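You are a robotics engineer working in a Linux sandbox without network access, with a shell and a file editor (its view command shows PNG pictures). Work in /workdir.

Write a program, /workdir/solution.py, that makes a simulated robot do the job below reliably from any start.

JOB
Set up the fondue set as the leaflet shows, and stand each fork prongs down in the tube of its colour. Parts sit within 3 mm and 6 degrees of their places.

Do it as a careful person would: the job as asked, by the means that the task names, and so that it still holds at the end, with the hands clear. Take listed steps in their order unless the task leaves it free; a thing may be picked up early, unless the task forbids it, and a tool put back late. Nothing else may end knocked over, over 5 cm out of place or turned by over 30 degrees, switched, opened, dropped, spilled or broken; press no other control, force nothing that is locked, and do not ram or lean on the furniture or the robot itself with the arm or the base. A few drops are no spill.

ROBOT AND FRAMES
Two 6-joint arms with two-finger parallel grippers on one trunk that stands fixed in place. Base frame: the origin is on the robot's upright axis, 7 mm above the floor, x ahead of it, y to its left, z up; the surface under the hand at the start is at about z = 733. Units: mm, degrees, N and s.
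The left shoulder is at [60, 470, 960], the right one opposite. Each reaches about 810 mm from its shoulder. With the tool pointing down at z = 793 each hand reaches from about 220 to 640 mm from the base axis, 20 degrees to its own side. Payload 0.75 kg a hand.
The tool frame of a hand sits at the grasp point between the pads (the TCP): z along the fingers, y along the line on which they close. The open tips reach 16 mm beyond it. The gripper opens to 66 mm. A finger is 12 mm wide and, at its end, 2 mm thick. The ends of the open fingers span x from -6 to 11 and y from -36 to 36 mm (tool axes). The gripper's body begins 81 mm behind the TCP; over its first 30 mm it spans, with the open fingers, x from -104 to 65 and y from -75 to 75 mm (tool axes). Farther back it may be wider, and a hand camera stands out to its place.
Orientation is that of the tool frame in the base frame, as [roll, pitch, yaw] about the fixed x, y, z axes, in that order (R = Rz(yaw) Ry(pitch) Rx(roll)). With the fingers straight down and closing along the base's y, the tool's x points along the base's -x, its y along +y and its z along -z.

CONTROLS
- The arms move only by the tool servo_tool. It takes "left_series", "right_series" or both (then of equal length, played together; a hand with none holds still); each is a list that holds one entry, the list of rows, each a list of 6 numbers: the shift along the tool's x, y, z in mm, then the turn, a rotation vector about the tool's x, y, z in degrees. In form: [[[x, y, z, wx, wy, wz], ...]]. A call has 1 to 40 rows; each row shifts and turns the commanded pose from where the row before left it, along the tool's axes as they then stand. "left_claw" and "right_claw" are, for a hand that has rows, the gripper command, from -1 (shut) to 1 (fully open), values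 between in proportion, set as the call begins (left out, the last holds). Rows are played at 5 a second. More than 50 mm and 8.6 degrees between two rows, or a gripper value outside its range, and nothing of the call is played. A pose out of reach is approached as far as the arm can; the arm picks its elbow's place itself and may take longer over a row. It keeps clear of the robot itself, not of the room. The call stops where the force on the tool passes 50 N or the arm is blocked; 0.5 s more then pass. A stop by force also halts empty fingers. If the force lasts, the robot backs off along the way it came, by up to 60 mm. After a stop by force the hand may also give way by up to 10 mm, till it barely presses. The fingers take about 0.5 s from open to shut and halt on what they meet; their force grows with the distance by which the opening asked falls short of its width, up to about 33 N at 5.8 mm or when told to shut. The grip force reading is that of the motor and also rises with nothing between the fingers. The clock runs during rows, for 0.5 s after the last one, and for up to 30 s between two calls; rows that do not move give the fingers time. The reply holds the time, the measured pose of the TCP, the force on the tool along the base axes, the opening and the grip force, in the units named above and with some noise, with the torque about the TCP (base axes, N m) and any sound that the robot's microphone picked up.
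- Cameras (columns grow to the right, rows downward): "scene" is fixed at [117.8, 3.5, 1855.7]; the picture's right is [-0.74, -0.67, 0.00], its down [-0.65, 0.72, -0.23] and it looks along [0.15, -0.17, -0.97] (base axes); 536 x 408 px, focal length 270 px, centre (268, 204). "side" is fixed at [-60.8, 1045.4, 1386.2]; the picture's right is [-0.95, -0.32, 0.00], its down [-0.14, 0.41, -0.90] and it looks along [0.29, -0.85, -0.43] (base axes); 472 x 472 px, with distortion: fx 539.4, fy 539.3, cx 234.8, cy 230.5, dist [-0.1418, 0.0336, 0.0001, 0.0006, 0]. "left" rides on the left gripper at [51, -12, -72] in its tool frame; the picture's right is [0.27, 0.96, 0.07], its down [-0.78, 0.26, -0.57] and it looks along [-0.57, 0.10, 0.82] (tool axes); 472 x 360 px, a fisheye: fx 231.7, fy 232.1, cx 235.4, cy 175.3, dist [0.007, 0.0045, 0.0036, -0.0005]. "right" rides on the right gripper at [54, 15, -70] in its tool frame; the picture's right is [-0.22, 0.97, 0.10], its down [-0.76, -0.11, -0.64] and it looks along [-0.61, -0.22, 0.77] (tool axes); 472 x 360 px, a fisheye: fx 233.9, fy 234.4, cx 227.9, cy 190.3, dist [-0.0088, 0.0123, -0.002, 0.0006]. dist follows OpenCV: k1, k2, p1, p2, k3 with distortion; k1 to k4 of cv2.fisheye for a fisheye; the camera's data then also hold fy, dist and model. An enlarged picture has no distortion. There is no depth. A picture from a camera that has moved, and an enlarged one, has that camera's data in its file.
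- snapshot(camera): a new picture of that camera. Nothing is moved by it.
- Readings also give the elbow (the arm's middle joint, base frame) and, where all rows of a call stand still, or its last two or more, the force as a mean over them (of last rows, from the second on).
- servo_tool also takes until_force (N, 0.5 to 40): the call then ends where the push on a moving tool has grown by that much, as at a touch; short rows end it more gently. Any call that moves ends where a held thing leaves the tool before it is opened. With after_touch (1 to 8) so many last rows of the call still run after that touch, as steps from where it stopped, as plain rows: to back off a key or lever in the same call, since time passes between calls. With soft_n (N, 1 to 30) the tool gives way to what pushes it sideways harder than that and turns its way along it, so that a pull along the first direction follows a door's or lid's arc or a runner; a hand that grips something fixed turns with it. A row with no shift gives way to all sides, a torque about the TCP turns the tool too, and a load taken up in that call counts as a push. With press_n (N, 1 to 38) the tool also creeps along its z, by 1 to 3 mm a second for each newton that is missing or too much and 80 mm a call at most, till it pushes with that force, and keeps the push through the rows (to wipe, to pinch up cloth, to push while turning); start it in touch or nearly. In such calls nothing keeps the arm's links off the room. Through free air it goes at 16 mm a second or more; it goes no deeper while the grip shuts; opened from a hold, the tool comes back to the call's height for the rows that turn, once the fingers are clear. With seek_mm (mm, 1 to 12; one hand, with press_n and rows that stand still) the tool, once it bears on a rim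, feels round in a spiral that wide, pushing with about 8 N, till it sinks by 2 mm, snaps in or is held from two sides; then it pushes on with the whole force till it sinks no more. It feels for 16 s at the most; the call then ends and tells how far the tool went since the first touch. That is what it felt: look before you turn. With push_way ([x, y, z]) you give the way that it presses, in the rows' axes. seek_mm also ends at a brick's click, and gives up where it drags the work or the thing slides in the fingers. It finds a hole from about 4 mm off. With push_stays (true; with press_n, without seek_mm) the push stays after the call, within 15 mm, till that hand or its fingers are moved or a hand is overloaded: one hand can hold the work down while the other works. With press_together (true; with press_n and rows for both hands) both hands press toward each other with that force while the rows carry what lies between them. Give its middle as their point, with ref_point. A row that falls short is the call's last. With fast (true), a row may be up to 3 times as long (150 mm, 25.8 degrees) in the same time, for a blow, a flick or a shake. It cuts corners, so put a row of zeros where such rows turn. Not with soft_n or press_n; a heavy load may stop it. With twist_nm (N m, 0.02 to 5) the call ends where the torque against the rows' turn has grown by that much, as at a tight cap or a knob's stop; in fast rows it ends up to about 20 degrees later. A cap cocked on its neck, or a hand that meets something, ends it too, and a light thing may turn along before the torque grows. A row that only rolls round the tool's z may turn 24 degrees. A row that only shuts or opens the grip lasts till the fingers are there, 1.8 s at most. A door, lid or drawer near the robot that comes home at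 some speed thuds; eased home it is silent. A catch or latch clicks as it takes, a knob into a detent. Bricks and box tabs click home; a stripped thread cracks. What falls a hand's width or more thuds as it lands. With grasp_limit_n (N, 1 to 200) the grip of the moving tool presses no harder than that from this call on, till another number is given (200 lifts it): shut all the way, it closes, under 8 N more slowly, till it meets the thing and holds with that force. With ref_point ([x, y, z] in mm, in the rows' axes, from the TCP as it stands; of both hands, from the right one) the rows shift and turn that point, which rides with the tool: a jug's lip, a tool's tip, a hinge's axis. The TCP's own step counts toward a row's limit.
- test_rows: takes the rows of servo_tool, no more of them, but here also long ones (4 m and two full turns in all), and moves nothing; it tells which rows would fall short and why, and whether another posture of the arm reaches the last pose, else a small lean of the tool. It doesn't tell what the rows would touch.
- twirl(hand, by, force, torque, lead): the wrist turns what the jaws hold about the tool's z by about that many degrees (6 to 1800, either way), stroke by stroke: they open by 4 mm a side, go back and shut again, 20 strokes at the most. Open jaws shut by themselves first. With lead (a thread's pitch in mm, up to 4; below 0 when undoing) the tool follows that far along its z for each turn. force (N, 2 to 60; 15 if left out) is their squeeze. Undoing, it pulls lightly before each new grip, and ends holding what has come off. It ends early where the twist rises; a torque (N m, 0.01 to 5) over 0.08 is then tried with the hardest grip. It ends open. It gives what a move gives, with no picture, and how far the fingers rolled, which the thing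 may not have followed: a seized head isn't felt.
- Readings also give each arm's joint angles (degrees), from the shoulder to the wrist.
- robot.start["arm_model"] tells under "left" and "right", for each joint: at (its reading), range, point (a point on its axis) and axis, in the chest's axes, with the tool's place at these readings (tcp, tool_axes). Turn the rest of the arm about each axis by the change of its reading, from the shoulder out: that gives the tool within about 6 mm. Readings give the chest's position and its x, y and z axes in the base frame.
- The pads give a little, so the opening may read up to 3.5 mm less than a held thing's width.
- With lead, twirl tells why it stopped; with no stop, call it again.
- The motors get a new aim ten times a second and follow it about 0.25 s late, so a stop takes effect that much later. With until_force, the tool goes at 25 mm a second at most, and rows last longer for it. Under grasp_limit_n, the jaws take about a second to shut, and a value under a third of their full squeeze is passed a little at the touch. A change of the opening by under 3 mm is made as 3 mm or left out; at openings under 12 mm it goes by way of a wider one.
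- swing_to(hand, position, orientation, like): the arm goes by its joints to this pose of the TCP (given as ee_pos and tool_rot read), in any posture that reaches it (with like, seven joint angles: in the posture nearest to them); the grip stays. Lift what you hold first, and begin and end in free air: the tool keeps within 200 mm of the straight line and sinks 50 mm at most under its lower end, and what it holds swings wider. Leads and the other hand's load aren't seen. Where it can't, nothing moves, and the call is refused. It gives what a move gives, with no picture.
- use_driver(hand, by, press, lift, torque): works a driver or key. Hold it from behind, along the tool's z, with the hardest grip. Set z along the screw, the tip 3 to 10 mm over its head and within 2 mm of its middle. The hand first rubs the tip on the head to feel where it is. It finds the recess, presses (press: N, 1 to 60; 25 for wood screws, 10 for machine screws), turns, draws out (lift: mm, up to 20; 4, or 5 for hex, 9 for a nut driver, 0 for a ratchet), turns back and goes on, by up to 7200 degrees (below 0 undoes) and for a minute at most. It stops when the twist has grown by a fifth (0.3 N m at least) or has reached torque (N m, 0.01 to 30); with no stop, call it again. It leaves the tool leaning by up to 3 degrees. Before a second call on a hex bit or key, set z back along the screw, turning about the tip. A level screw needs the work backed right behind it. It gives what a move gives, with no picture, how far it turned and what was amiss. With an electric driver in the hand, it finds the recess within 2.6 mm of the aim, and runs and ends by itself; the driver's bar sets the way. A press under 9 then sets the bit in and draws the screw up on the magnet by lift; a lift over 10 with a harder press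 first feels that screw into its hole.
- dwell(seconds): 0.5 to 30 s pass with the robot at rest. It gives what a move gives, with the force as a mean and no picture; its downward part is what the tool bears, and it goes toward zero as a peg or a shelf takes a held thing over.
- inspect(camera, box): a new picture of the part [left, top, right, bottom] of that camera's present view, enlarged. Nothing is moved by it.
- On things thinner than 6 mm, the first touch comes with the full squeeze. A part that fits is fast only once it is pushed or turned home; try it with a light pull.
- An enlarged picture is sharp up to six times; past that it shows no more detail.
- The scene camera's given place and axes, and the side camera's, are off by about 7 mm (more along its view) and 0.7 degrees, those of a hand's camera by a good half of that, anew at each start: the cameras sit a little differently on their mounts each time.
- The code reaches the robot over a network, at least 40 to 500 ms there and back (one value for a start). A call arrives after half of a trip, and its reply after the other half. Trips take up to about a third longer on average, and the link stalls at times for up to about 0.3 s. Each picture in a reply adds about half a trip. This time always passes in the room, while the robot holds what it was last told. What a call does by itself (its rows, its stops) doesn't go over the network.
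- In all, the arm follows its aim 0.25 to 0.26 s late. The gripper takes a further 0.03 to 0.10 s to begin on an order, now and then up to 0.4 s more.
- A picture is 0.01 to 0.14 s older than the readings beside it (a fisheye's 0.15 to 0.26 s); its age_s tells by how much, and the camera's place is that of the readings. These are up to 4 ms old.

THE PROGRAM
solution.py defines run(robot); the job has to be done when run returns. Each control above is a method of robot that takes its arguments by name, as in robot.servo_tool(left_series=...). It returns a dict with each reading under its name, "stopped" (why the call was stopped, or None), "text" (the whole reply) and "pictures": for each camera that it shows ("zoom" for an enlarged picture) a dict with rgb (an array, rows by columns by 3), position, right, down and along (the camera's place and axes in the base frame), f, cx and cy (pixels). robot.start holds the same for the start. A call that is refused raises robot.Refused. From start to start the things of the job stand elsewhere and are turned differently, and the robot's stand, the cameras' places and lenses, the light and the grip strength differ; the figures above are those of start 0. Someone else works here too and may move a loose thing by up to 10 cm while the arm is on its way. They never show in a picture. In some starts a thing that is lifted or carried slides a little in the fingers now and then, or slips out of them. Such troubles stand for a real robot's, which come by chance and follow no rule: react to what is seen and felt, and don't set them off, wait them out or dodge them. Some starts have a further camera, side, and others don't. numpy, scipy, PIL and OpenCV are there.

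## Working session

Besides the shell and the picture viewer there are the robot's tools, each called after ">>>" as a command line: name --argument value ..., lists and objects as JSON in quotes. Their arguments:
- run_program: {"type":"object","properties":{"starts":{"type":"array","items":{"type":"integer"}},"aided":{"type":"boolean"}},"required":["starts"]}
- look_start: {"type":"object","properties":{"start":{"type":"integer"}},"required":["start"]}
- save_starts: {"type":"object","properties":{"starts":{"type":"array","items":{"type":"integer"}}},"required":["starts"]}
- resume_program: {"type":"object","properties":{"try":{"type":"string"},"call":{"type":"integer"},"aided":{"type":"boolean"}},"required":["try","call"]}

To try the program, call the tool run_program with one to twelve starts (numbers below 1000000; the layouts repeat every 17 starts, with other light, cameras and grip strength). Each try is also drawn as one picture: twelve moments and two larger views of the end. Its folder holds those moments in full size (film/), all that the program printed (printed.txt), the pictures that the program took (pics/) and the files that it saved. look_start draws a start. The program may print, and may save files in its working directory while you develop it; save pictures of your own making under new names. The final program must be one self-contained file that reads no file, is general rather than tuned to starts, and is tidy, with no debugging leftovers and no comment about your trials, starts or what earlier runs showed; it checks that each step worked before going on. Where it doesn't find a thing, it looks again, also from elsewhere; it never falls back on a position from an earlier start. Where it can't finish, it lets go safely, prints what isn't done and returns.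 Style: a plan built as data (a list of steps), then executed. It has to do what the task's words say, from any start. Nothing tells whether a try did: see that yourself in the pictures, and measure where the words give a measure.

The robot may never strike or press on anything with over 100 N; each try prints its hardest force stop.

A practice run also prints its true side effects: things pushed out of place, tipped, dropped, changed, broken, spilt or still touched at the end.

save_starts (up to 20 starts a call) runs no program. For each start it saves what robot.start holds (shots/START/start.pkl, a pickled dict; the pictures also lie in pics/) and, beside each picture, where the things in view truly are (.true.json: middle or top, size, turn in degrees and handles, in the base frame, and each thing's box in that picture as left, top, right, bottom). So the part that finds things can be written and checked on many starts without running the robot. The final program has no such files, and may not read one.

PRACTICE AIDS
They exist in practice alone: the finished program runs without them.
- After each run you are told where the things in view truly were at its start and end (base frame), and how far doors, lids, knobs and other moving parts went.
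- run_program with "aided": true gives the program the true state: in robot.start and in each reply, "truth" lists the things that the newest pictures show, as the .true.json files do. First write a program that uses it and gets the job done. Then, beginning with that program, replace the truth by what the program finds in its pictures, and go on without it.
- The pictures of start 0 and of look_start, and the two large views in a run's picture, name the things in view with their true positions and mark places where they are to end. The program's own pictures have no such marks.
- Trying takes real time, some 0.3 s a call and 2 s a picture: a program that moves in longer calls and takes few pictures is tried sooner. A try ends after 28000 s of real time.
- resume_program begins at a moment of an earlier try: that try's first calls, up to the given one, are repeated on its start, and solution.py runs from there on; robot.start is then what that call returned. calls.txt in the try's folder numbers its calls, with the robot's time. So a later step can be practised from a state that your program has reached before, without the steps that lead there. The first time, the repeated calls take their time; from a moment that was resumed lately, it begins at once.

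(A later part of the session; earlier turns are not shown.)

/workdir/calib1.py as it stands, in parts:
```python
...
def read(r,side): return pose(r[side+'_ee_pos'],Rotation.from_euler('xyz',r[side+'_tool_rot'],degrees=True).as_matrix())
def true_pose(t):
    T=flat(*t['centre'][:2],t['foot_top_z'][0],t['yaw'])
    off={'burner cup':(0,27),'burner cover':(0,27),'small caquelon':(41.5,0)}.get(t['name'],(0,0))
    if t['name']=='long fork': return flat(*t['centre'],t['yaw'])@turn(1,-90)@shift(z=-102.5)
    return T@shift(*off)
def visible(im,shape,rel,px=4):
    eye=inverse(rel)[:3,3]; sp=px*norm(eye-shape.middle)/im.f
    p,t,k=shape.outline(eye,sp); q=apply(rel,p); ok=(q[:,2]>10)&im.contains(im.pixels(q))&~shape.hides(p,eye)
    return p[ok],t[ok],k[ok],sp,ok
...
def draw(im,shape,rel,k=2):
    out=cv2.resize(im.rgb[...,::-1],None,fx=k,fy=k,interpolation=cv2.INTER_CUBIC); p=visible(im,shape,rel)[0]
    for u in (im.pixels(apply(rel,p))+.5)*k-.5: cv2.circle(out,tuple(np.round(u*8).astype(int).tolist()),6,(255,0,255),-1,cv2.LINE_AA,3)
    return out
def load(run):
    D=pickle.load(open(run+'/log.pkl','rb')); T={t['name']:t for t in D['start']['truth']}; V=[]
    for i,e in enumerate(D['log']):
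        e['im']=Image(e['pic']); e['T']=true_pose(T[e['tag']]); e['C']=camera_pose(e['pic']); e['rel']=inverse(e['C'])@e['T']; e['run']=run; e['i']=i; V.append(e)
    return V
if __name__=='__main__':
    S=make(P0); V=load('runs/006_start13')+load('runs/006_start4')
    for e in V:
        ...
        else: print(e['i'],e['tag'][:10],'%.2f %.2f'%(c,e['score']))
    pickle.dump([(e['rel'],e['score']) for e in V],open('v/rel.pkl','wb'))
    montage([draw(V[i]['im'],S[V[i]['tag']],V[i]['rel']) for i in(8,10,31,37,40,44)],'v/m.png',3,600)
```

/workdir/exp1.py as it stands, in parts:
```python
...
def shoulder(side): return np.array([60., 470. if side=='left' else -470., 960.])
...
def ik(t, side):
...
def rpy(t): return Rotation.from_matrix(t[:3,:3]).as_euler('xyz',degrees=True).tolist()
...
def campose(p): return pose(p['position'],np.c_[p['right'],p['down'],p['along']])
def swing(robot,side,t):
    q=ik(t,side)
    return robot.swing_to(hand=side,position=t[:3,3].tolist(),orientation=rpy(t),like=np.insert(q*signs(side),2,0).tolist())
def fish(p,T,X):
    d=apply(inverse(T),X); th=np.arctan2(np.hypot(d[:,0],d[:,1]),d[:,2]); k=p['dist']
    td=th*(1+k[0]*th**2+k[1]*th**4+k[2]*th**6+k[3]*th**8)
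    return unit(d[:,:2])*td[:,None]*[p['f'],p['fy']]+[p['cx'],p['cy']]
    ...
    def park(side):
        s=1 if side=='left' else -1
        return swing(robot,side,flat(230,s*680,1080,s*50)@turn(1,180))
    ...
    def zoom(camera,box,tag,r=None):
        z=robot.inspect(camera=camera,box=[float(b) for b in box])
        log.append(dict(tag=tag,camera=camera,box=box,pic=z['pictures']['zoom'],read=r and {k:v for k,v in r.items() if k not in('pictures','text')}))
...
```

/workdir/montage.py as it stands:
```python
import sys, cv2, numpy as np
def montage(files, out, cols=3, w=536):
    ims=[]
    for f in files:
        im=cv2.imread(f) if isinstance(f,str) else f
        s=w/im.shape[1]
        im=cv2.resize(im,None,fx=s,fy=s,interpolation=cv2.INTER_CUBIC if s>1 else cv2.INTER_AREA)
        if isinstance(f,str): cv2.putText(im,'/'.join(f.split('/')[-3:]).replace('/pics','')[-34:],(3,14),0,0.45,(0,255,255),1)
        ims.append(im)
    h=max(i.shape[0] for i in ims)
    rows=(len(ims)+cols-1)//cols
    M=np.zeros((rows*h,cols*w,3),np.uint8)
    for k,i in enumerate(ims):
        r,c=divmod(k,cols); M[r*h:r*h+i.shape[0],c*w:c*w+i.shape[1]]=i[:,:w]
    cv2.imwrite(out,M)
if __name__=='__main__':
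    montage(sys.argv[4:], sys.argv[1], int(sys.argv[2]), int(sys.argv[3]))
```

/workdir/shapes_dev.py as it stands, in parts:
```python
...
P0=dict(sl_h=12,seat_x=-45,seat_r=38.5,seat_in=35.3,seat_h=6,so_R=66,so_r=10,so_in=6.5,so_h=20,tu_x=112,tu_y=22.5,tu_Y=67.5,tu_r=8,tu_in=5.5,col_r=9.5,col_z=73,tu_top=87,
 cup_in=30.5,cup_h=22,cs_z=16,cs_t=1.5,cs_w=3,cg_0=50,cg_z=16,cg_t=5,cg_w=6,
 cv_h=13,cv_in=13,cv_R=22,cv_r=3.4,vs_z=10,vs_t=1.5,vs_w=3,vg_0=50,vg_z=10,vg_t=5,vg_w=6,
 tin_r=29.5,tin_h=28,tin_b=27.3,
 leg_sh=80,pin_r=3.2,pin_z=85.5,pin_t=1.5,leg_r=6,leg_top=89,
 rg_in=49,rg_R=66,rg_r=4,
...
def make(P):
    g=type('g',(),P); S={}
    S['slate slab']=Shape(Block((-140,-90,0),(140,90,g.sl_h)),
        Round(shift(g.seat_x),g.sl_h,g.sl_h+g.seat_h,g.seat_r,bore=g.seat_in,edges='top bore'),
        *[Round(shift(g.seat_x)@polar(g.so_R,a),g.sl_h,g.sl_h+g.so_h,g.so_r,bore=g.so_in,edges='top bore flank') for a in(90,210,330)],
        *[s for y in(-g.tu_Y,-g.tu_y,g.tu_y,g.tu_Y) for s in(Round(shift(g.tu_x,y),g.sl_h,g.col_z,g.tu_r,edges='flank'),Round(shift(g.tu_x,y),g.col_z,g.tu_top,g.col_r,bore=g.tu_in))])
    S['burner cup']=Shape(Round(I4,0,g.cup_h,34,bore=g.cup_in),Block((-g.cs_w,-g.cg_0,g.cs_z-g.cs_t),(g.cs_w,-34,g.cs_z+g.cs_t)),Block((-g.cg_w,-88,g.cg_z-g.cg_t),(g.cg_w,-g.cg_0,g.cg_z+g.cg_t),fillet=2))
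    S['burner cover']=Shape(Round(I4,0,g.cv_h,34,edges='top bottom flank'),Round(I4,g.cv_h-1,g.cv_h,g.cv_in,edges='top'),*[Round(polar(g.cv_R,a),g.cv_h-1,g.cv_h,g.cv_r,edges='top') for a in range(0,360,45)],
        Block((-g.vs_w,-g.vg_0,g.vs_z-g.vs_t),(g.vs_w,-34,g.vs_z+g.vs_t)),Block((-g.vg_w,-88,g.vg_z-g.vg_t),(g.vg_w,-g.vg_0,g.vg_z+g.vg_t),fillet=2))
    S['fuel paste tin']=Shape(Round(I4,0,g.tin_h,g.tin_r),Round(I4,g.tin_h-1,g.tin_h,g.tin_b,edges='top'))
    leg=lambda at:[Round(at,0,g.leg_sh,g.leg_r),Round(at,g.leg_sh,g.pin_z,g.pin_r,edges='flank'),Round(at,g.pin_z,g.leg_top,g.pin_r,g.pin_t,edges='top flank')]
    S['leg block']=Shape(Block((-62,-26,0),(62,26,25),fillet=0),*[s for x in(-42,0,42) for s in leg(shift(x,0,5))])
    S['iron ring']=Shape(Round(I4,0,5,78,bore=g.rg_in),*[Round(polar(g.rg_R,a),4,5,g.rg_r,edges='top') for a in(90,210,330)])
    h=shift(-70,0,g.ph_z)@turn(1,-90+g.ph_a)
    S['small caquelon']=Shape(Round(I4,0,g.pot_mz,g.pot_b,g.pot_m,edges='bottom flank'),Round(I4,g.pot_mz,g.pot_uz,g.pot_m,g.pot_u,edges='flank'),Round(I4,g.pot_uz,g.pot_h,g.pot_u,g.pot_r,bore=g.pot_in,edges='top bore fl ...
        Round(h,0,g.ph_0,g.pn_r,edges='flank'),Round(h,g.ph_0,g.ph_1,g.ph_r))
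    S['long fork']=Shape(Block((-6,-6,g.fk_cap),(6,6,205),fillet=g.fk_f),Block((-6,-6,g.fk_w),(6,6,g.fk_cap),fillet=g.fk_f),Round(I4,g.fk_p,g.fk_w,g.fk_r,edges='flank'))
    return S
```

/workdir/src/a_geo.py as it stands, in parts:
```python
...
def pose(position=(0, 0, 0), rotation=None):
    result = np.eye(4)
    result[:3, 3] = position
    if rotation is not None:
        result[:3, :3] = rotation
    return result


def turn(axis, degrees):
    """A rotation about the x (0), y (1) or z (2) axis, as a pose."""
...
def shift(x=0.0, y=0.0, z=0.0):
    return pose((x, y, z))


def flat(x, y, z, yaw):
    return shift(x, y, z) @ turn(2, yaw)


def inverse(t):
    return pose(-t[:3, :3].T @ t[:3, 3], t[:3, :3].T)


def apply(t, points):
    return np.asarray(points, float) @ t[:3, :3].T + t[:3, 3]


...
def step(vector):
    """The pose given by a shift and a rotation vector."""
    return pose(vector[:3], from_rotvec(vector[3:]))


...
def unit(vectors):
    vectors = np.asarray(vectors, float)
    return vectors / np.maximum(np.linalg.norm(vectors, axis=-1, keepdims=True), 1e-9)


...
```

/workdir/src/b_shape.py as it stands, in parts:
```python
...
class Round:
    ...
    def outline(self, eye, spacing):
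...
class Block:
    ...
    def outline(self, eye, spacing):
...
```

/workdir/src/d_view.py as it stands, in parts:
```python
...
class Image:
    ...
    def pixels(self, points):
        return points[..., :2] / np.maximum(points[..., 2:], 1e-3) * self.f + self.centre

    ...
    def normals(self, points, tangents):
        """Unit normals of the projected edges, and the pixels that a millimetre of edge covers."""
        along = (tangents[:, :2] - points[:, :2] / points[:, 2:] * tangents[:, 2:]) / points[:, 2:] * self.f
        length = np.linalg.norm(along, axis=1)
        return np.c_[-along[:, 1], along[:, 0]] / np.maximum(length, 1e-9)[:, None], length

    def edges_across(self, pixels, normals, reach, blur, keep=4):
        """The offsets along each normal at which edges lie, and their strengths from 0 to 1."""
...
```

View /workdir/v/m.png

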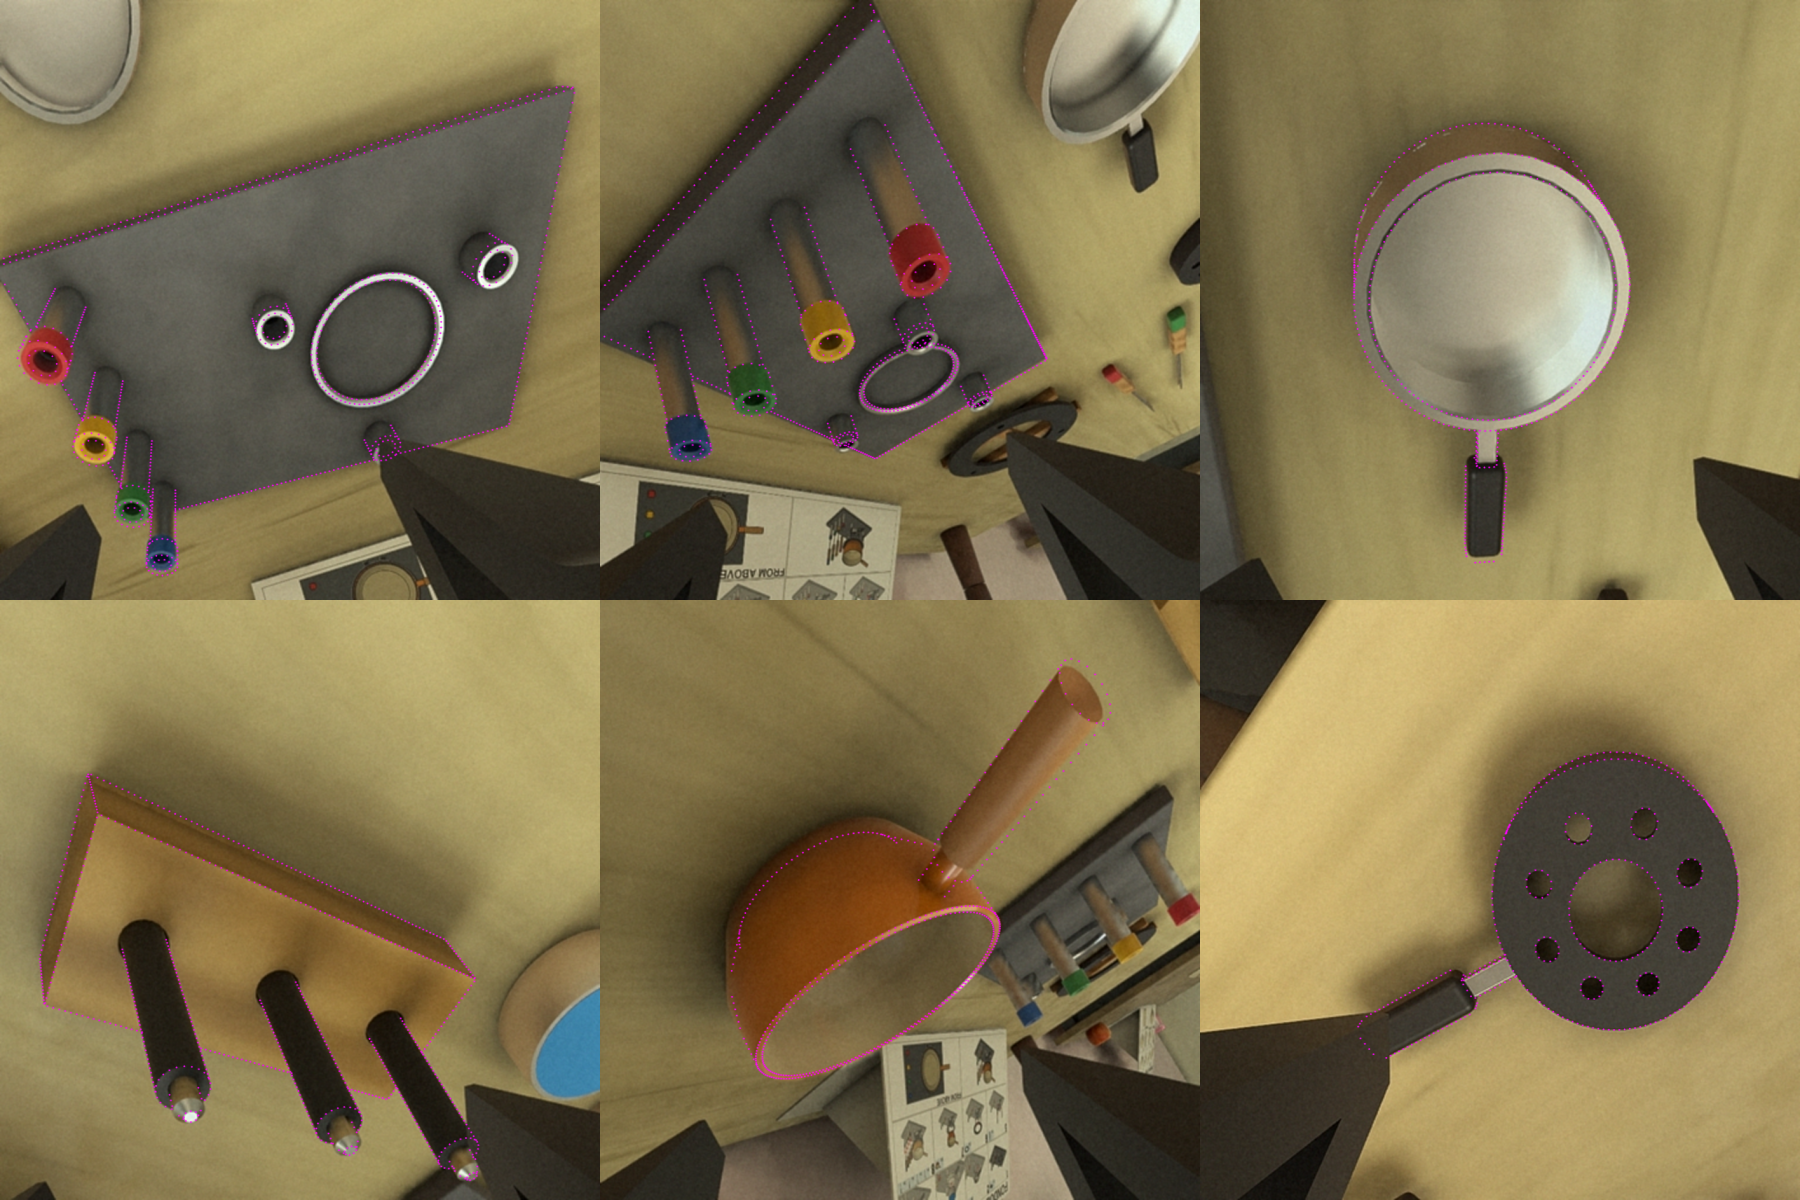

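```bash
cd /workdir; cat > calib2.py <<'EOF'
exec(open('calib1.py').read().split("if __name__")[0])
def fit_shape(V,name,keys,P,sigs=(3,2,2,1.5,1.2,1,1,.8,.8),mk=None):
    mk=mk or make
    for s in sigs:
        sh=mk(P)[name]; dsh=[mk({**P,k:P[k]+1e-4})[name] for k in keys]
        H=np.eye(len(keys))/9.; b=np.zeros(len(keys)); back=[]
        for e in V:
            im,rel=e['im'],e['rel']; eye=inverse(rel)[:3,3]
            p,t,k,sp,ok=visible(im,sh,rel); q=apply(rel,p); n,l=im.normals(q,t@rel[:3,:3].T); w0=np.minimum(1,l*sp/4)
            d,st=im.edges_across(im.pixels(q),n,2.5*s+1,.8)
            g=np.c_[n,-(n*q[:,:2]).sum(1)/q[:,2]]*im.f/q[:,2:]@rel[:3,:3]; J=np.c_[g,np.radians(np.cross(p,g))]
            K=[]
            for ds in dsh:
                p2=ds.outline(eye,sp)[0]; K.append(((p2[ok]-p)/1e-4*g).sum(1) if len(p2)==len(ok) else np.zeros(len(p)))
            K=np.array(K).T; K[np.abs(K)>200]=0
            w=st*np.exp(-.5*(d/s)**2); w=w/(w.sum(1,keepdims=True)+.15)*w0[:,None]/s**2; W=w.sum(1)[:,None]; y=(w*d).sum(1)
            A=J.T@(J*W)+np.eye(6)*(.02 if e['camera']!='scene' else np.array([.02,.02,.02,30,30,.02])); B=J.T@(K*W); Ai=np.linalg.inv(A)
            H+=K.T@(K*W)-B.T@Ai@B; b+=K.T@y-B.T@Ai@(J.T@y); back.append((Ai,B,J.T@y))
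            e['score']=float(((st*np.exp(-.5*(d/1.2)**2)).max(1)*w0).sum()/w0.sum())
        x=np.linalg.solve(H,b)*1.3
        for k,v in zip(keys,x): P[k]+=v
        for e,(Ai,B,y) in zip(V,back): e['rel']=e['rel']@step(Ai@(y-B@x))
    sd=np.sqrt(np.diag(np.linalg.inv(H)))
    print(name,' '.join('%s=%.2f(%.2f)'%(k,P[k],u) for k,u in zip(keys,sd)),'score %.2f'%np.mean([e['score'] for e in V]))
if __name__=='__main__':
    V=load('runs/006_start13')+load('runs/006_start4')
    for e,(r,s) in zip(V,pickle.load(open('v/rel.pkl','rb'))): e['rel']=r
    P=dict(P0); ks=list(P)
    rng=lambda a,b: ks[ks.index(a):ks.index(b)+1]
    for name,keys in[('slate slab',rng('sl_h','tu_top')),('burner cup',rng('cup_in','cg_w')),('burner cover',rng('cv_h','vg_w')),('fuel paste tin',['tin_b']),('leg block',rng('leg_sh','leg_top')),('iron ring',rng('rg_in','rg_r')),('small caquelon',[k for k in rng('pot_h','pn_r') if k not in('pot_r','pot_mz','pot_uz')]),('long fork',rng('fk_cap','fk_f'))]:
        fit_shape([e for e in V if e['tag']==name],name,keys,P,(4,3,3,2,2,2,1.5,1.5,1.2,1,1,1,.8,.8))
    pickle.dump((P,[e['rel'] for e in V]),open('v/P.pkl','wb'))
    S=make(P)
    montage([draw(V[i]['im'],S[V[i]['tag']],V[i]['rel']) for i in(40,41,42,52+39,52+40,52+41)],'v/m.png',3,500)
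EOF
time python3 calib2.py
```

```text
slate slab sl_h=15.30(0.02) seat_x=-45.41(0.02) seat_r=35.41(0.02) seat_in=35.41(0.02) seat_h=5.38(0.02) so_R=66.26(0.02) so_r=9.87(0.01) so_in=6.14(0.02) so_h=24.56(0.02) tu_x=112.17(0.02) tu_y=22.11(0.01) tu_Y=66.35(0.02) tu_r=7.74(0.01) tu_in=6.87(0.02) col_r=9.18(0.01) col_z=72.71(0.04) tu_top=86.60(0.03) score 0.63
burner cup cup_in=30.95(0.01) cup_h=20.34(0.27) cs_z=13.62(0.32) cs_t=0.01(0.18) cs_w=2.93(0.03) cg_0=50.17(0.07) cg_z=14.77(0.29) cg_t=2.51(0.13) cg_w=5.77(0.03) score 0.80
burner cover cv_h=14.54(0.37) cv_in=12.95(0.02) cv_R=22.04(0.02) cv_r=3.30(0.01) vs_z=10.54(0.39) vs_t=0.01(0.15) vs_w=2.93(0.03) vg_0=49.94(0.06) vg_z=11.57(0.38) vg_t=2.48(0.13) vg_w=5.74(0.03) score 0.81
fuel paste tin tin_b=27.34(0.01) score 0.88
leg block leg_sh=80.42(0.08) pin_r=3.35(0.03) pin_z=87.20(0.41) pin_t=1.42(0.02) leg_r=5.93(0.01) leg_top=89.59(0.09) score 0.70
iron ring rg_in=49.91(0.02) rg_R=66.04(0.04) rg_r=3.95(0.03) score 0.78
small caquelon pot_h=59.86(0.27) pot_in=71.98(0.02) pot_b=57.65(0.21) pot_m=70.22(0.12) pot_u=71.30(0.08) ph_z=45.95(0.28) ph_a=5.97(0.11) ph_r=8.67(0.02) ph_0=20.52(0.08) ph_1=80.33(0.08) pn_r=5.55(0.04) score 0.58
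long fork fk_cap=180.19(0.24) fk_w=123.94(0.50) fk_r=-0.00(0.02) fk_p=40.00(3.00) fk_f=2.43(0.37) score 0.68
real	0m29.751s
user	0m29.471s
sys	0m0.488s
```

View /workdir/v/m.png

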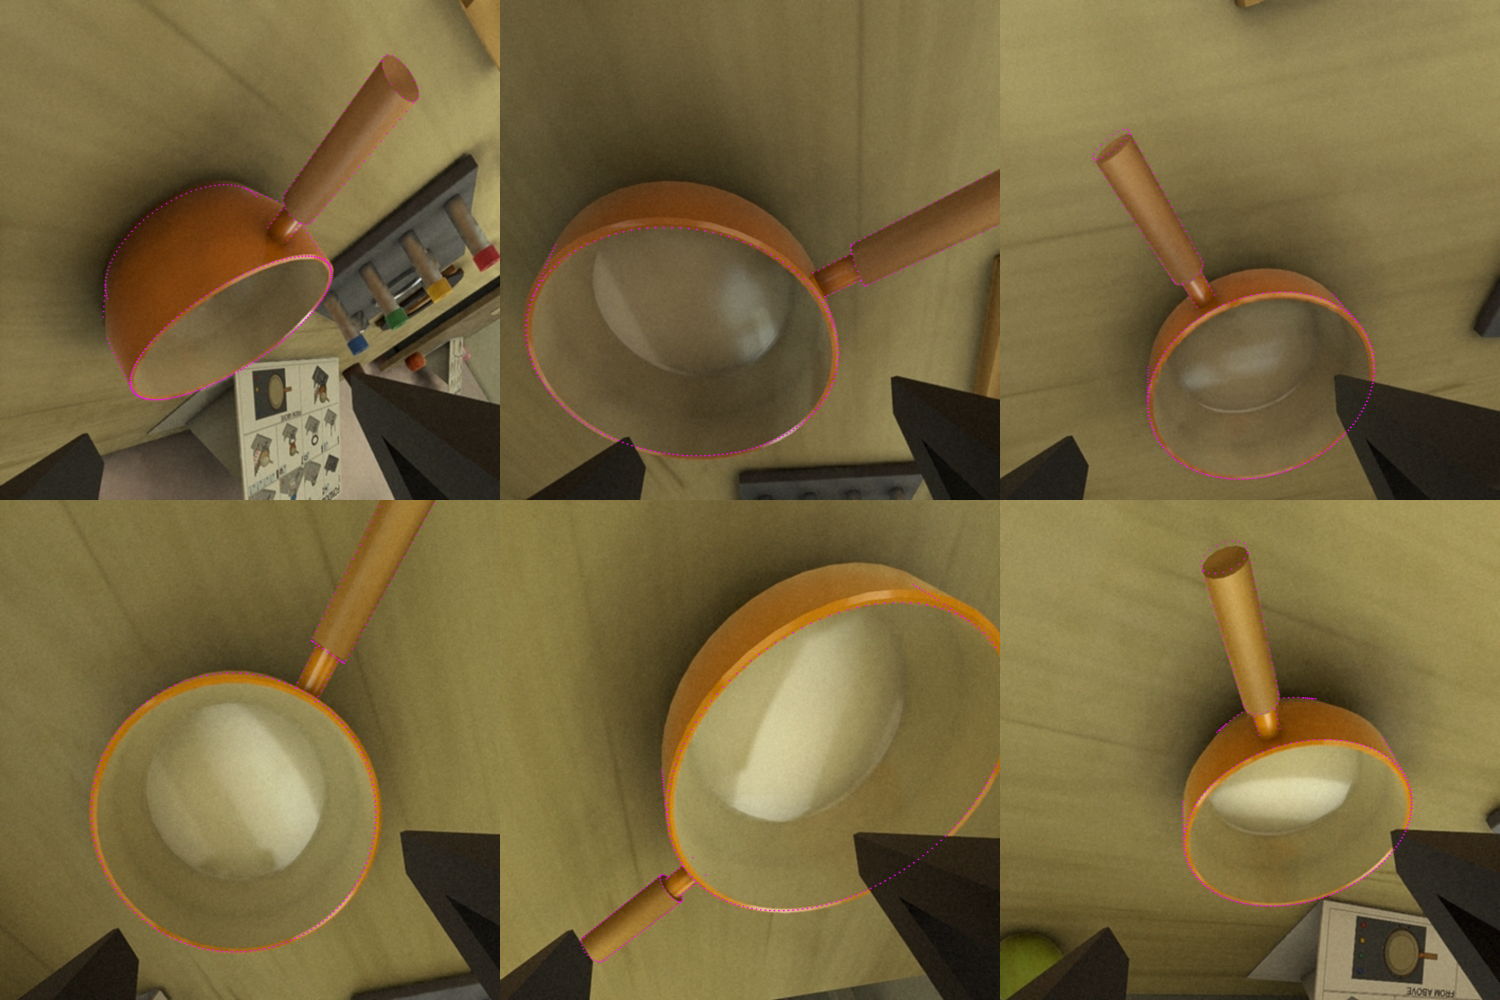

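```bash
cd /workdir; python3 - <<'EOF'
s=open('exp1.py').read()
head=s.split("    sc=st['pictures']['scene']")[0]
open('exp_head.py','w').write(head)
body='''    sc=st['pictures']['scene']
    # fingers
    for side in('left','right'):
        for o in(66,44,24,8,0):
            r=robot.servo_tool(**{side+'_series':[[[0]*6]*4],side+'_claw':o/33-1})
            zoom(side,[126,70,346,290],'fingers',r)
        robot.servo_tool(**{side+'_series':[[[0]*6]*4],side+'_claw':1})
    if st['left_ee_pos'][0] in (364.7,346.3):
        for R in(turn(2,60)@turn(1,90),turn(2,60)@turn(1,90)@turn(2,90),turn(2,60)@turn(1,90)@turn(2,165),turn(2,60)@turn(1,5)):
            tool=shift(350,-30,1150)@R
            if R[2,2]>.9: tool=shift(250,-130,1400)@R
            try: r=robot.swing_to(hand='right',position=tool[:3,3].tolist(),orientation=rpy(tool))
            except robot.Refused as e: print(e); continue
            d=apply(inverse(campose(sc)),apply(tool,[0,0,-90])); u=d[:2]/d[2]*sc['f']+[sc['cx'],sc['cy']]; w=190*sc['f']/d[2]
            zoom('scene',[max(0,u[0]-w),max(0,u[1]-w*.76),min(536,u[0]+w),min(408,u[1]+w*.76)],'gripper',r)
        park('right')
        for side,name,n,dist,half,off in [('right','slate slab',4,170,85,(-45,0,-20)),('right','slate slab',3,170,85,(112,0,25)),('right','burner cup',4,170,70,0),('right','fuel paste tin',1,170,55,0),('right','leg block',2,170,70,(0,0,50)),('right','small caquelon',4,240,90,0),('left','burner cover',4,170,70,0),('left','long fork',3,170,100,0),('left','long fork',3,150,30,(85,0,0)),('left','iron ring',2,200,90,0)]:
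            c=apply(flat(*T[name]['centre'],T[name]['yaw']),np.zeros(3)+off); k=0; tries=0
            while k<n and tries<40000:
                tries+=1
                az=math.degrees(math.atan2(*(c-shoulder(side))[1::-1]))+rng.uniform(-120,120)
                tool=turn(2,az)@turn(1,180-rng.uniform(30,60))@turn(2,rng.uniform(-25,25))
                ray=unit(apply(pose(rotation=tool[:3,:3]),[-0.2,0,1]))
                tool[:3,3]=c-ray*dist*rng.uniform(.9,1.15)-tool[:3,:3]@cam[side][:3,3]
                q=ik(tool,side)
                body=apply(tool,[[x,y,z] for x in(-104,65) for y in(-75,75) for z in(-81,-111)]+[[0,0,16]])
                if q is None or body[:,2].min()<(835 if name in('slate slab','leg block','small caquelon') else 790) or abs(q[3])>100 or q[4]<20 or body[:,0].max()>680 or q[2]>150: continue
                try:
                    up=shift(z=70)@tool
                    if ik(up,side) is None: continue
                    swing(robot,side,up); r=swing(robot,side,tool)
                except robot.Refused as e: print('refused',e); continue
                k+=1
                r=robot.dwell(seconds=0.5); r['cmd']=tool
                u=fish(st['pictures'][side],read(r,side)@cam[side],c[None])[0]
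                u=np.clip(u,half,[472-half,360-half])
                zoom(side,[u[0]-half,u[1]-half,u[0]+half,u[1]+half],name,r)
                swing(robot,side,up)
            if name=='small caquelon': park(side)
    pickle.dump(dict(start={k:v for k,v in st.items()},log=log),open('log.pkl','wb'))
'''
open('solution.py','w').write(open('src/a_geo.py').read()+head+body)
EOF
```

```text
(no output)
```

>>> run_program --starts '[13,4,0,1,2,3,5,6]' --aided true

```text
start 13: the program ran to its end; ended at 217 s after 184 calls; force stops 0; side effects: none; picture: runs/007_start13/film.png
truly, at the start (base frame, mm): slate slab middle [582.0, -120.0, 777.0], turned -106.0 degrees; burner cup middle [412.0, -115.0, 745.0], turned 169.0 degrees; fuel paste tin middle [368.0, -243.0, 748.0], turned -42.0 degrees; burner cover middle [393.0, 47.0, 741.0], turned -18.0 degrees; stove leg middle [395.0, -330.0, 783.0], turned 54.0 degrees; stove leg middle [396.0, -372.0, 783.0], turned -57.0 degrees; stove leg middle [397.0, -414.0, 783.0], turned -91.0 degrees; iron ring middle [646.0, 162.0, 748.0], turned -82.0 degrees; small caquelon middle [557.0, -469.0, 767.0], turned 16.0 degrees; long fork middle [406.0, 301.0, 740.0], turned -105.0 degrees; long fork middle [529.0, 265.0, 740.0], turned 86.0 degrees; long fork middle [473.0, 239.0, 740.0], turned 77.0 degrees; long fork middle [362.0, 266.0, 740.0], turned -94.0 degrees; leg block middle [396.0, -372.0, 746.0], turned -89.0 degrees; wooden rest middle [644.0, 161.0, 740.0], turned -93.0 degrees
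truly, at the end (base frame, mm): slate slab middle [582.0, -120.0, 777.0], turned -106.0 degrees; burner cup middle [412.0, -115.0, 745.0], turned 169.0 degrees; fuel paste tin middle [368.0, -243.0, 748.0], turned -42.0 degrees; burner cover middle [393.0, 47.0, 741.0], turned -18.0 degrees; stove leg middle [395.0, -330.0, 783.0], turned 54.0 degrees; stove leg middle [396.0, -372.0, 783.0], turned -57.0 degrees; stove leg middle [397.0, -414.0, 783.0], turned -91.0 degrees; iron ring middle [646.0, 162.0, 748.0], turned -82.0 degrees; small caquelon middle [557.0, -469.0, 767.0], turned 16.0 degrees; long fork middle [406.0, 301.0, 740.0], turned -105.0 degrees; long fork middle [529.0, 265.0, 740.0], turned 86.0 degrees; long fork middle [473.0, 239.0, 740.0], turned 77.0 degrees; long fork middle [362.0, 266.0, 740.0], turned -94.0 degrees; wooden rest middle [644.0, 161.0, 740.0], turned -93.0 degrees; pepper mill middle [943.0, 424.0, 824.0], turned -73.0 degrees; leaflet middle [892.0, -63.0, 867.0], turned -100.0 degrees
left (0.4404400318793055, 0.039265845621017814) [-40.96854022   8.98728902  81.85384255   0.1252336   89.92978259
 -40.96691818] [-40.9   9.   81.8   0.1  90.  -40.9]
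right (0.35387501017539436, 0.09441500799296945) [ 5.25378493e+01  1.98820448e+01  7.01406258e+01 -4.87128614e-02
  9.06967885e+01  5.24354683e+01] [52.5 20.  70.   0.  90.8 52.4]

start 4: the program ran to its end; ended at 222 s after 186 calls; force stops 0; side effects: none; picture: runs/007_start4/film.png
truly, at the start (base frame, mm): slate slab middle [515.0, -206.0, 775.0], turned -113.0 degrees; burner cup middle [333.0, -193.0, 742.0], turned 149.0 degrees; fuel paste tin middle [317.0, -329.0, 745.0], turned 64.0 degrees; burner cover middle [349.0, -19.0, 739.0], turned -15.0 degrees; stove leg middle [300.0, -448.0, 781.0], turned -49.0 degrees; stove leg middle [292.0, -489.0, 781.0], turned -78.0 degrees; stove leg middle [285.0, -531.0, 781.0], turned -134.0 degrees; iron ring middle [561.0, 109.0, 746.0], turned 67.0 degrees; small caquelon middle [488.0, -586.0, 765.0], turned 29.0 degrees; long fork middle [483.0, 188.0, 737.0], turned -111.0 degrees; long fork middle [442.0, 163.0, 737.0], turned -110.0 degrees; long fork middle [382.0, 157.0, 737.0], turned -104.0 degrees; long fork middle [331.0, 144.0, 737.0], turned -100.0 degrees; leg block middle [292.0, -489.0, 744.0], turned -100.0 degrees; wooden rest middle [562.0, 105.0, 737.0], turned -124.0 degrees; leaflet middle [805.0, -291.0, 864.0], turned -102.0 degrees
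truly, at the end (base frame, mm): slate slab middle [515.0, -206.0, 775.0], turned -113.0 degrees; burner cup middle [333.0, -193.0, 742.0], turned 149.0 degrees; fuel paste tin middle [317.0, -329.0, 745.0], turned 64.0 degrees; burner cover middle [349.0, -19.0, 739.0], turned -15.0 degrees; stove leg middle [300.0, -448.0, 781.0], turned -49.0 degrees; stove leg middle [292.0, -489.0, 781.0], turned -78.0 degrees; stove leg middle [285.0, -531.0, 781.0], turned -134.0 degrees; iron ring middle [561.0, 109.0, 746.0], turned 67.0 degrees; small caquelon middle [488.0, -586.0, 765.0], turned 29.0 degrees; long fork middle [483.0, 188.0, 737.0], turned -111.0 degrees; long fork middle [442.0, 163.0, 737.0], turned -110.0 degrees; long fork middle [382.0, 157.0, 737.0], turned -104.0 degrees; long fork middle [331.0, 144.0, 737.0], turned -100.0 degrees; wooden rest middle [562.0, 105.0, 737.0], turned -124.0 degrees; leg block middle [292.0, -489.0, 744.0], turned -100.0 degrees
left (0.4219340387992366, 0.060850137525282864) [-5.39650634e+01  2.70923015e+01  6.10358739e+01  9.00224092e-03
  9.27320029e+01 -5.38616474e+01] [-54.   27.1  61.   -0.   92.7 -53.9]
right (0.7602243179023663, 0.11551042897092031) [12.57782506 11.00358084 83.20420373 -0.19473322 86.75773435 12.58733531] [12.6 11.1 83.2 -0.2 86.7 12.5]
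refused it found no way there; nothing moved

start 0: the program ran to its end; ended at 30 s after 24 calls; force stops 0; side effects: none; picture: runs/007_start0/film.png
truly, at the start (base frame, mm): slate slab middle [468.0, -141.0, 777.0], turned 60.0 degrees; burner cup middle [236.0, -132.0, 744.0], turned -96.0 degrees; fuel paste tin middle [240.0, -341.0, 747.0], turned -70.0 degrees; burner cover middle [274.0, 34.0, 741.0], turned 176.0 degrees; stove leg middle [264.0, -453.0, 783.0], turned -74.0 degrees; stove leg middle [243.0, -489.0, 783.0], turned 43.0 degrees; stove leg middle [221.0, -526.0, 783.0], turned 84.0 degrees; iron ring middle [460.0, 202.0, 748.0], turned 83.0 degrees; small caquelon middle [485.0, -463.0, 767.0], turned -136.0 degrees; long fork middle [279.0, 237.0, 739.0], turned -88.0 degrees; long fork middle [228.0, 217.0, 739.0], turned -88.0 degrees; long fork middle [347.0, 163.0, 739.0], turned -92.0 degrees; long fork middle [312.0, 220.0, 739.0], turned -95.0 degrees; wooden rest middle [464.0, 201.0, 739.0], turned -112.0 degrees; leg block middle [243.0, -489.0, 746.0], turned -120.0 degrees; leaflet middle [758.0, -66.0, 866.0], turned -94.0 degrees
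truly, at the end (base frame, mm): slate slab middle [468.0, -141.0, 777.0], turned 60.0 degrees; burner cup middle [236.0, -132.0, 744.0], turned -96.0 degrees; fuel paste tin middle [240.0, -341.0, 747.0], turned -70.0 degrees; burner cover middle [274.0, 34.0, 741.0], turned 176.0 degrees; stove leg middle [264.0, -453.0, 783.0], turned -74.0 degrees; stove leg middle [243.0, -489.0, 783.0], turned 43.0 degrees; stove leg middle [221.0, -526.0, 783.0], turned 84.0 degrees; iron ring middle [460.0, 202.0, 748.0], turned 83.0 degrees; small caquelon middle [485.0, -463.0, 767.0], turned -136.0 degrees; long fork middle [279.0, 237.0, 739.0], turned -88.0 degrees; long fork middle [228.0, 217.0, 739.0], turned -88.0 degrees; long fork middle [347.0, 163.0, 739.0], turned -92.0 degrees; long fork middle [312.0, 220.0, 739.0], turned -95.0 degrees; leg block middle [243.0, -489.0, 746.0], turned -120.0 degrees
left (0.37596394754183843, 0.05430597758363141) [-4.39212139e+01  2.07395921e+01  7.64665406e+01 -5.20671983e-02
  8.37143609e+01 -4.38114323e+01] [-43.9  20.8  76.4  -0.1  83.7 -43.8]
right (0.3501032450145642, 0.052882662836755384) [2.24320906e+01 1.26606417e+01 8.18771069e+01 2.65223478e-02
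 8.63162388e+01 2.23280948e+01] [22.4 12.7 81.8  0.  86.4 22.3]

start 1: the program ran to its end; ended at 31 s after 24 calls; force stops 0; side effects: none; picture: runs/007_start1/film.png
truly, at the start (base frame, mm): slate slab middle [549.0, -80.0, 782.0], turned -78.0 degrees; burner cup middle [376.0, -150.0, 749.0], turned 120.0 degrees; fuel paste tin middle [356.0, -282.0, 752.0], turned 31.0 degrees; burner cover middle [338.0, -12.0, 746.0], turned -145.0 degrees; stove leg middle [388.0, -404.0, 788.0], turned 178.0 degrees; stove leg middle [376.0, -445.0, 788.0], turned -36.0 degrees; stove leg middle [364.0, -485.0, 788.0], turned 86.0 degrees; iron ring middle [573.0, 199.0, 753.0], turned 104.0 degrees; small caquelon middle [590.0, -385.0, 772.0], turned -138.0 degrees; long fork middle [286.0, 196.0, 744.0], turned 98.0 degrees; long fork middle [441.0, 258.0, 744.0], turned -76.0 degrees; long fork middle [324.0, 271.0, 744.0], turned -81.0 degrees; long fork middle [373.0, 223.0, 744.0], turned 89.0 degrees; leg block middle [376.0, -445.0, 751.0], turned -106.0 degrees; wooden rest middle [576.0, 196.0, 744.0], turned -86.0 degrees
truly, at the end (base frame, mm): slate slab middle [549.0, -80.0, 782.0], turned -78.0 degrees; burner cup middle [376.0, -150.0, 749.0], turned 120.0 degrees; fuel paste tin middle [356.0, -282.0, 752.0], turned 31.0 degrees; burner cover middle [338.0, -12.0, 746.0], turned -145.0 degrees; stove leg middle [388.0, -404.0, 788.0], turned 178.0 degrees; stove leg middle [376.0, -445.0, 788.0], turned -36.0 degrees; stove leg middle [364.0, -485.0, 788.0], turned 86.0 degrees; iron ring middle [573.0, 199.0, 753.0], turned 104.0 degrees; small caquelon middle [590.0, -385.0, 772.0], turned -138.0 degrees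; long fork middle [286.0, 196.0, 744.0], turned 98.0 degrees; long fork middle [441.0, 258.0, 744.0], turned -76.0 degrees; long fork middle [324.0, 271.0, 744.0], turned -81.0 degrees; long fork middle [373.0, 223.0, 744.0], turned 89.0 degrees; leg block middle [376.0, -445.0, 751.0], turned -106.0 degrees
left (0.20380887935349376, 0.05139103557773913) [-6.00438164e+01  1.36588149e+01  7.15653935e+01  4.10441383e-02
  9.54453627e+01 -5.99385893e+01] [-60.   13.7  71.5  -0.   95.5 -59.9]
right (0.4028024428756716, 0.11306526754902659) [ 3.51830491e+01  1.20187847e+01  8.26661870e+01 -6.31043027e-02
  8.60935083e+01  3.51851580e+01] [35.2 12.1 82.6 -0.1 86.1 35.1]

start 2: the program ran to its end; ended at 26 s after 24 calls; force stops 0; side effects: none; picture: runs/007_start2/film.png
truly, at the start (base frame, mm): slate slab middle [560.0, -86.0, 777.0], turned -77.0 degrees; burner cup middle [345.0, -143.0, 744.0], turned -177.0 degrees; fuel paste tin middle [405.0, -233.0, 747.0], turned -73.0 degrees; burner cover middle [353.0, 48.0, 741.0], turned -29.0 degrees; stove leg middle [435.0, -406.0, 783.0], turned -150.0 degrees; stove leg middle [425.0, -447.0, 783.0], turned -45.0 degrees; stove leg middle [415.0, -487.0, 783.0], turned 27.0 degrees; iron ring middle [544.0, 170.0, 748.0], turned -54.0 degrees; small caquelon middle [642.0, -370.0, 767.0], turned -102.0 degrees; long fork middle [326.0, 221.0, 739.0], turned 84.0 degrees; long fork middle [281.0, 134.0, 739.0], turned 90.0 degrees; long fork middle [374.0, 223.0, 739.0], turned 96.0 degrees; long fork middle [441.0, 231.0, 739.0], turned 79.0 degrees; leg block middle [425.0, -447.0, 746.0], turned -104.0 degrees; wooden rest middle [541.0, 173.0, 739.0], turned -89.0 degrees
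truly, at the end (base frame, mm): slate slab middle [560.0, -86.0, 777.0], turned -77.0 degrees; burner cup middle [345.0, -143.0, 744.0], turned -177.0 degrees; fuel paste tin middle [405.0, -233.0, 747.0], turned -73.0 degrees; burner cover middle [353.0, 48.0, 741.0], turned -29.0 degrees; stove leg middle [435.0, -406.0, 783.0], turned -150.0 degrees; stove leg middle [425.0, -447.0, 783.0], turned -45.0 degrees; stove leg middle [415.0, -487.0, 783.0], turned 27.0 degrees; iron ring middle [544.0, 170.0, 748.0], turned -54.0 degrees; small caquelon middle [642.0, -370.0, 767.0], turned -102.0 degrees; long fork middle [326.0, 221.0, 739.0], turned 84.0 degrees; long fork middle [281.0, 134.0, 739.0], turned 90.0 degrees; long fork middle [374.0, 223.0, 739.0], turned 96.0 degrees; long fork middle [441.0, 231.0, 739.0], turned 79.0 degrees; leg block middle [425.0, -447.0, 746.0], turned -104.0 degrees
left (0.6223706018381882, 0.18831192356957316) [-6.12022891e+01  2.24336040e+01  5.79952872e+01  7.55419521e-02
  1.00329040e+02 -6.11874033e+01] [-61.2  22.5  58.   -0.  100.4 -61.1]
right (0.3298233083953129, 0.07972702527450358) [ 3.25166551e+01  1.45225232e+01  8.49257851e+01 -7.15958270e-02
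  8.11880871e+01  3.23262706e+01] [32.5 14.5 84.9  0.  81.2 32.3]

start 3: the program ran to its end; ended at 26 s after 24 calls; force stops 0; side effects: none; picture: runs/007_start3/film.png
truly, at the start (base frame, mm): slate slab middle [547.0, -91.0, 776.0], turned 177.0 degrees; burner cup middle [296.0, -63.0, 743.0], turned 179.0 degrees; fuel paste tin middle [285.0, -183.0, 746.0], turned -112.0 degrees; burner cover middle [326.0, 72.0, 740.0], turned 14.0 degrees; stove leg middle [269.0, -297.0, 782.0], turned 29.0 degrees; stove leg middle [276.0, -338.0, 782.0], turned 55.0 degrees; stove leg middle [283.0, -379.0, 782.0], turned -73.0 degrees; iron ring middle [542.0, 241.0, 747.0], turned -71.0 degrees; small caquelon middle [504.0, -301.0, 766.0], turned -160.0 degrees; long fork middle [246.0, 277.0, 738.0], turned -93.0 degrees; long fork middle [316.0, 297.0, 738.0], turned 88.0 degrees; long fork middle [403.0, 296.0, 738.0], turned 83.0 degrees; long fork middle [349.0, 297.0, 738.0], turned -95.0 degrees; wooden rest middle [538.0, 238.0, 738.0], turned -92.0 degrees; leg block middle [276.0, -338.0, 745.0], turned -81.0 degrees
truly, at the end (base frame, mm): slate slab middle [547.0, -91.0, 776.0], turned 177.0 degrees; burner cup middle [296.0, -63.0, 743.0], turned 179.0 degrees; fuel paste tin middle [285.0, -183.0, 746.0], turned -112.0 degrees; burner cover middle [326.0, 72.0, 740.0], turned 14.0 degrees; stove leg middle [269.0, -297.0, 782.0], turned 29.0 degrees; stove leg middle [276.0, -338.0, 782.0], turned 55.0 degrees; stove leg middle [283.0, -379.0, 782.0], turned -73.0 degrees; iron ring middle [542.0, 241.0, 747.0], turned -71.0 degrees; small caquelon middle [504.0, -301.0, 766.0], turned -160.0 degrees;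 long fork middle [246.0, 277.0, 738.0], turned -93.0 degrees; long fork middle [316.0, 297.0, 738.0], turned 88.0 degrees; long fork middle [403.0, 296.0, 738.0], turned 83.0 degrees; long fork middle [349.0, 297.0, 738.0], turned -95.0 degrees
left (0.6753344301140259, 0.15597729866302643) [-43.33464849  18.40333571  78.9153743    0.09391254  83.45672527
 -43.3433635 ] [-43.3  18.5  78.9  -0.   83.5 -43.3]
right (0.39475044321975844, 0.055305974034864536) [60.96872989 20.08291396 66.45224438  0.09473222 94.31985914 60.7721063 ] [61.  20.1 66.4  0.1 94.3 60.8]

start 5: the program ran to its end; ended at 31 s after 24 calls; force stops 0; side effects: none; picture: runs/007_start5/film.png
truly, at the start (base frame, mm): slate slab middle [527.0, -100.0, 776.0], turned -85.0 degrees; burner cup middle [293.0, -116.0, 744.0], turned 173.0 degrees; fuel paste tin middle [357.0, -267.0, 747.0], turned -21.0 degrees; burner cover middle [324.0, 44.0, 740.0], turned 166.0 degrees; stove leg middle [356.0, -345.0, 782.0], turned -82.0 degrees; stove leg middle [327.0, -375.0, 782.0], turned -135.0 degrees; stove leg middle [298.0, -406.0, 782.0], turned -68.0 degrees; iron ring middle [562.0, 226.0, 747.0], turned -21.0 degrees; small caquelon middle [534.0, -416.0, 766.0], turned 102.0 degrees; long fork middle [428.0, 275.0, 739.0], turned -84.0 degrees; long fork middle [323.0, 244.0, 739.0], turned -100.0 degrees; long fork middle [369.0, 289.0, 739.0], turned -96.0 degrees; long fork middle [263.0, 251.0, 739.0], turned -107.0 degrees; wooden rest middle [559.0, 224.0, 739.0], turned -62.0 degrees; leg block middle [327.0, -375.0, 745.0], turned -133.0 degrees
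truly, at the end (base frame, mm): slate slab middle [527.0, -100.0, 776.0], turned -85.0 degrees; burner cup middle [293.0, -116.0, 744.0], turned 173.0 degrees; fuel paste tin middle [357.0, -267.0, 747.0], turned -21.0 degrees; burner cover middle [324.0, 44.0, 740.0], turned 166.0 degrees; stove leg middle [356.0, -345.0, 782.0], turned -82.0 degrees; stove leg middle [327.0, -375.0, 782.0], turned -135.0 degrees; stove leg middle [298.0, -406.0, 782.0], turned -68.0 degrees; iron ring middle [562.0, 226.0, 747.0], turned -21.0 degrees; small caquelon middle [534.0, -416.0, 766.0], turned 102.0 degrees; long fork middle [428.0, 275.0, 739.0], turned -84.0 degrees; long fork middle [323.0, 244.0, 739.0], turned -100.0 degrees; long fork middle [369.0, 289.0, 739.0], turned -96.0 degrees; long fork middle [263.0, 251.0, 739.0], turned -107.0 degrees
left (0.6550567651216412, 0.17420756964678422) [-4.11300427e+01  1.10180273e+01  9.17450240e+01 -8.56485271e-02
  7.80930952e+01 -4.11086910e+01] [-41.1  11.   91.7  -0.1  78.  -41. ]
right (0.7178415078001875, 0.12610182916517843) [59.88347699 10.9648966  74.38393333  0.0955158  95.28436923 59.89000299] [59.9 11.1 74.3  0.1 95.3 59.8]

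start 6: the program ran to its end; ended at 36 s after 24 calls; force stops 0; side effects: none; picture: runs/007_start6/film.png
truly, at the start (base frame, mm): slate slab middle [547.0, -30.0, 781.0], turned -83.0 degrees; burner cup middle [344.0, -82.0, 749.0], turned 34.0 degrees; fuel paste tin middle [441.0, -241.0, 752.0], turned -77.0 degrees; burner cover middle [313.0, 98.0, 745.0], turned 12.0 degrees; stove leg middle [455.0, -372.0, 787.0], turned -111.0 degrees; stove leg middle [464.0, -413.0, 787.0], turned 32.0 degrees; stove leg middle [473.0, -454.0, 787.0], turned -16.0 degrees; iron ring middle [604.0, 241.0, 752.0], turned 108.0 degrees; small caquelon middle [628.0, -323.0, 771.0], turned -5.0 degrees; long fork middle [381.0, 231.0, 744.0], turned -90.0 degrees; long fork middle [338.0, 303.0, 744.0], turned 94.0 degrees; long fork middle [305.0, 322.0, 744.0], turned 93.0 degrees; long fork middle [438.0, 260.0, 744.0], turned -90.0 degrees; wooden rest middle [602.0, 244.0, 744.0], turned -94.0 degrees; leg block middle [464.0, -413.0, 750.0], turned -78.0 degrees
truly, at the end (base frame, mm): slate slab middle [547.0, -30.0, 781.0], turned -83.0 degrees; burner cup middle [344.0, -82.0, 749.0], turned 34.0 degrees; fuel paste tin middle [441.0, -241.0, 752.0], turned -77.0 degrees; burner cover middle [313.0, 98.0, 745.0], turned 12.0 degrees; stove leg middle [455.0, -372.0, 787.0], turned -111.0 degrees; stove leg middle [464.0, -413.0, 787.0], turned 32.0 degrees; stove leg middle [473.0, -454.0, 787.0], turned -16.0 degrees; iron ring middle [604.0, 241.0, 752.0], turned 108.0 degrees; small caquelon middle [628.0, -323.0, 771.0], turned -5.0 degrees; long fork middle [381.0, 231.0, 744.0], turned -90.0 degrees; long fork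 middle [338.0, 303.0, 744.0], turned 94.0 degrees; long fork middle [305.0, 322.0, 744.0], turned 93.0 degrees; long fork middle [438.0, 260.0, 744.0], turned -90.0 degrees
left (0.4334587352909723, 0.11565918223330247) [-3.46350475e+01  1.60938252e+01  8.13760167e+01  7.08830907e-02
  8.33080031e+01 -3.46411675e+01] [-34.7  16.1  81.4   0.1  83.3 -34.6]
right (0.12226941329258409, 0.00833465288813163) [52.80805293 21.57781152 65.92574673  0.19524385 93.3975319  52.81442585] [52.8 21.6 65.9  0.2 93.4 52.8]
```

```bash
cd /workdir; python3 - <<'EOF'
import pickle,cv2,numpy as np
from montage import montage
L=pickle.load(open('runs/007_start13/log.pkl','rb'))['log']
print([(i,e['tag'][:8],round(e['pic']['f'])) for i,e in enumerate(L)])
print([e['read'][e['camera']+'_opening'] for e in L[:10]],[e['read'][e['camera']+'_grip_force'] for e in L[:10]])
im=lambda i:cv2.convertScaleAbs(np.ascontiguousarray(L[i]['pic']['rgb'][...,::-1]),alpha=1.7)
montage([im(i) for i in (5,7,9,10,11,12)],'v/m.png',3,536)
EOF
```

```text
[(0, 'fingers', 419), (1, 'fingers', 419), (2, 'fingers', 419), (3, 'fingers', 419), (4, 'fingers', 419), (5, 'fingers', 433), (6, 'fingers', 433), (7, 'fingers', 433), (8, 'fingers', 433), (9, 'fingers', 433), (10, 'gripper', 1538), (11, 'gripper', 1538), (12, 'gripper', 1538), (13, 'gripper', 1297), (14, 'slate sl', 464), (15, 'slate sl', 465), (16, 'slate sl', 470), (17, 'slate sl', 465), (18, 'slate sl', 469), (19, 'slate sl', 468), (20, 'slate sl', 467), (21, 'burner c', 553), (22, 'burner c', 557), (23, 'burner c', 553), (24, 'burner c', 566), (25, 'fuel pas', 725), (26, 'leg bloc', 555), (27, 'leg bloc', 557), (28, 'small ca', 445), (29, 'small ca', 446), (30, 'small ca', 446), (31, 'small ca', 447), (32, 'burner c', 534), (33, 'burner c', 536), (34, 'burner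 c', 543), (35, 'burner c', 535), (36, 'long for', 391), (37, 'long for', 390), (38, 'long for', 392), (39, 'long for', 1332), (40, 'long for', 1346), (41, 'long for', 1359), (42, 'iron rin', 439), (43, 'iron rin', 432)]
[65.9, 44.0, 24.1, 8.1, 0.0, 65.9, 44.0, 24.1, 8.1, 0.0] [0.0, 0.1, 0.0, 0.1, 21.7, 0.1, 0.0, 0.0, 0.1, 21.7]
```

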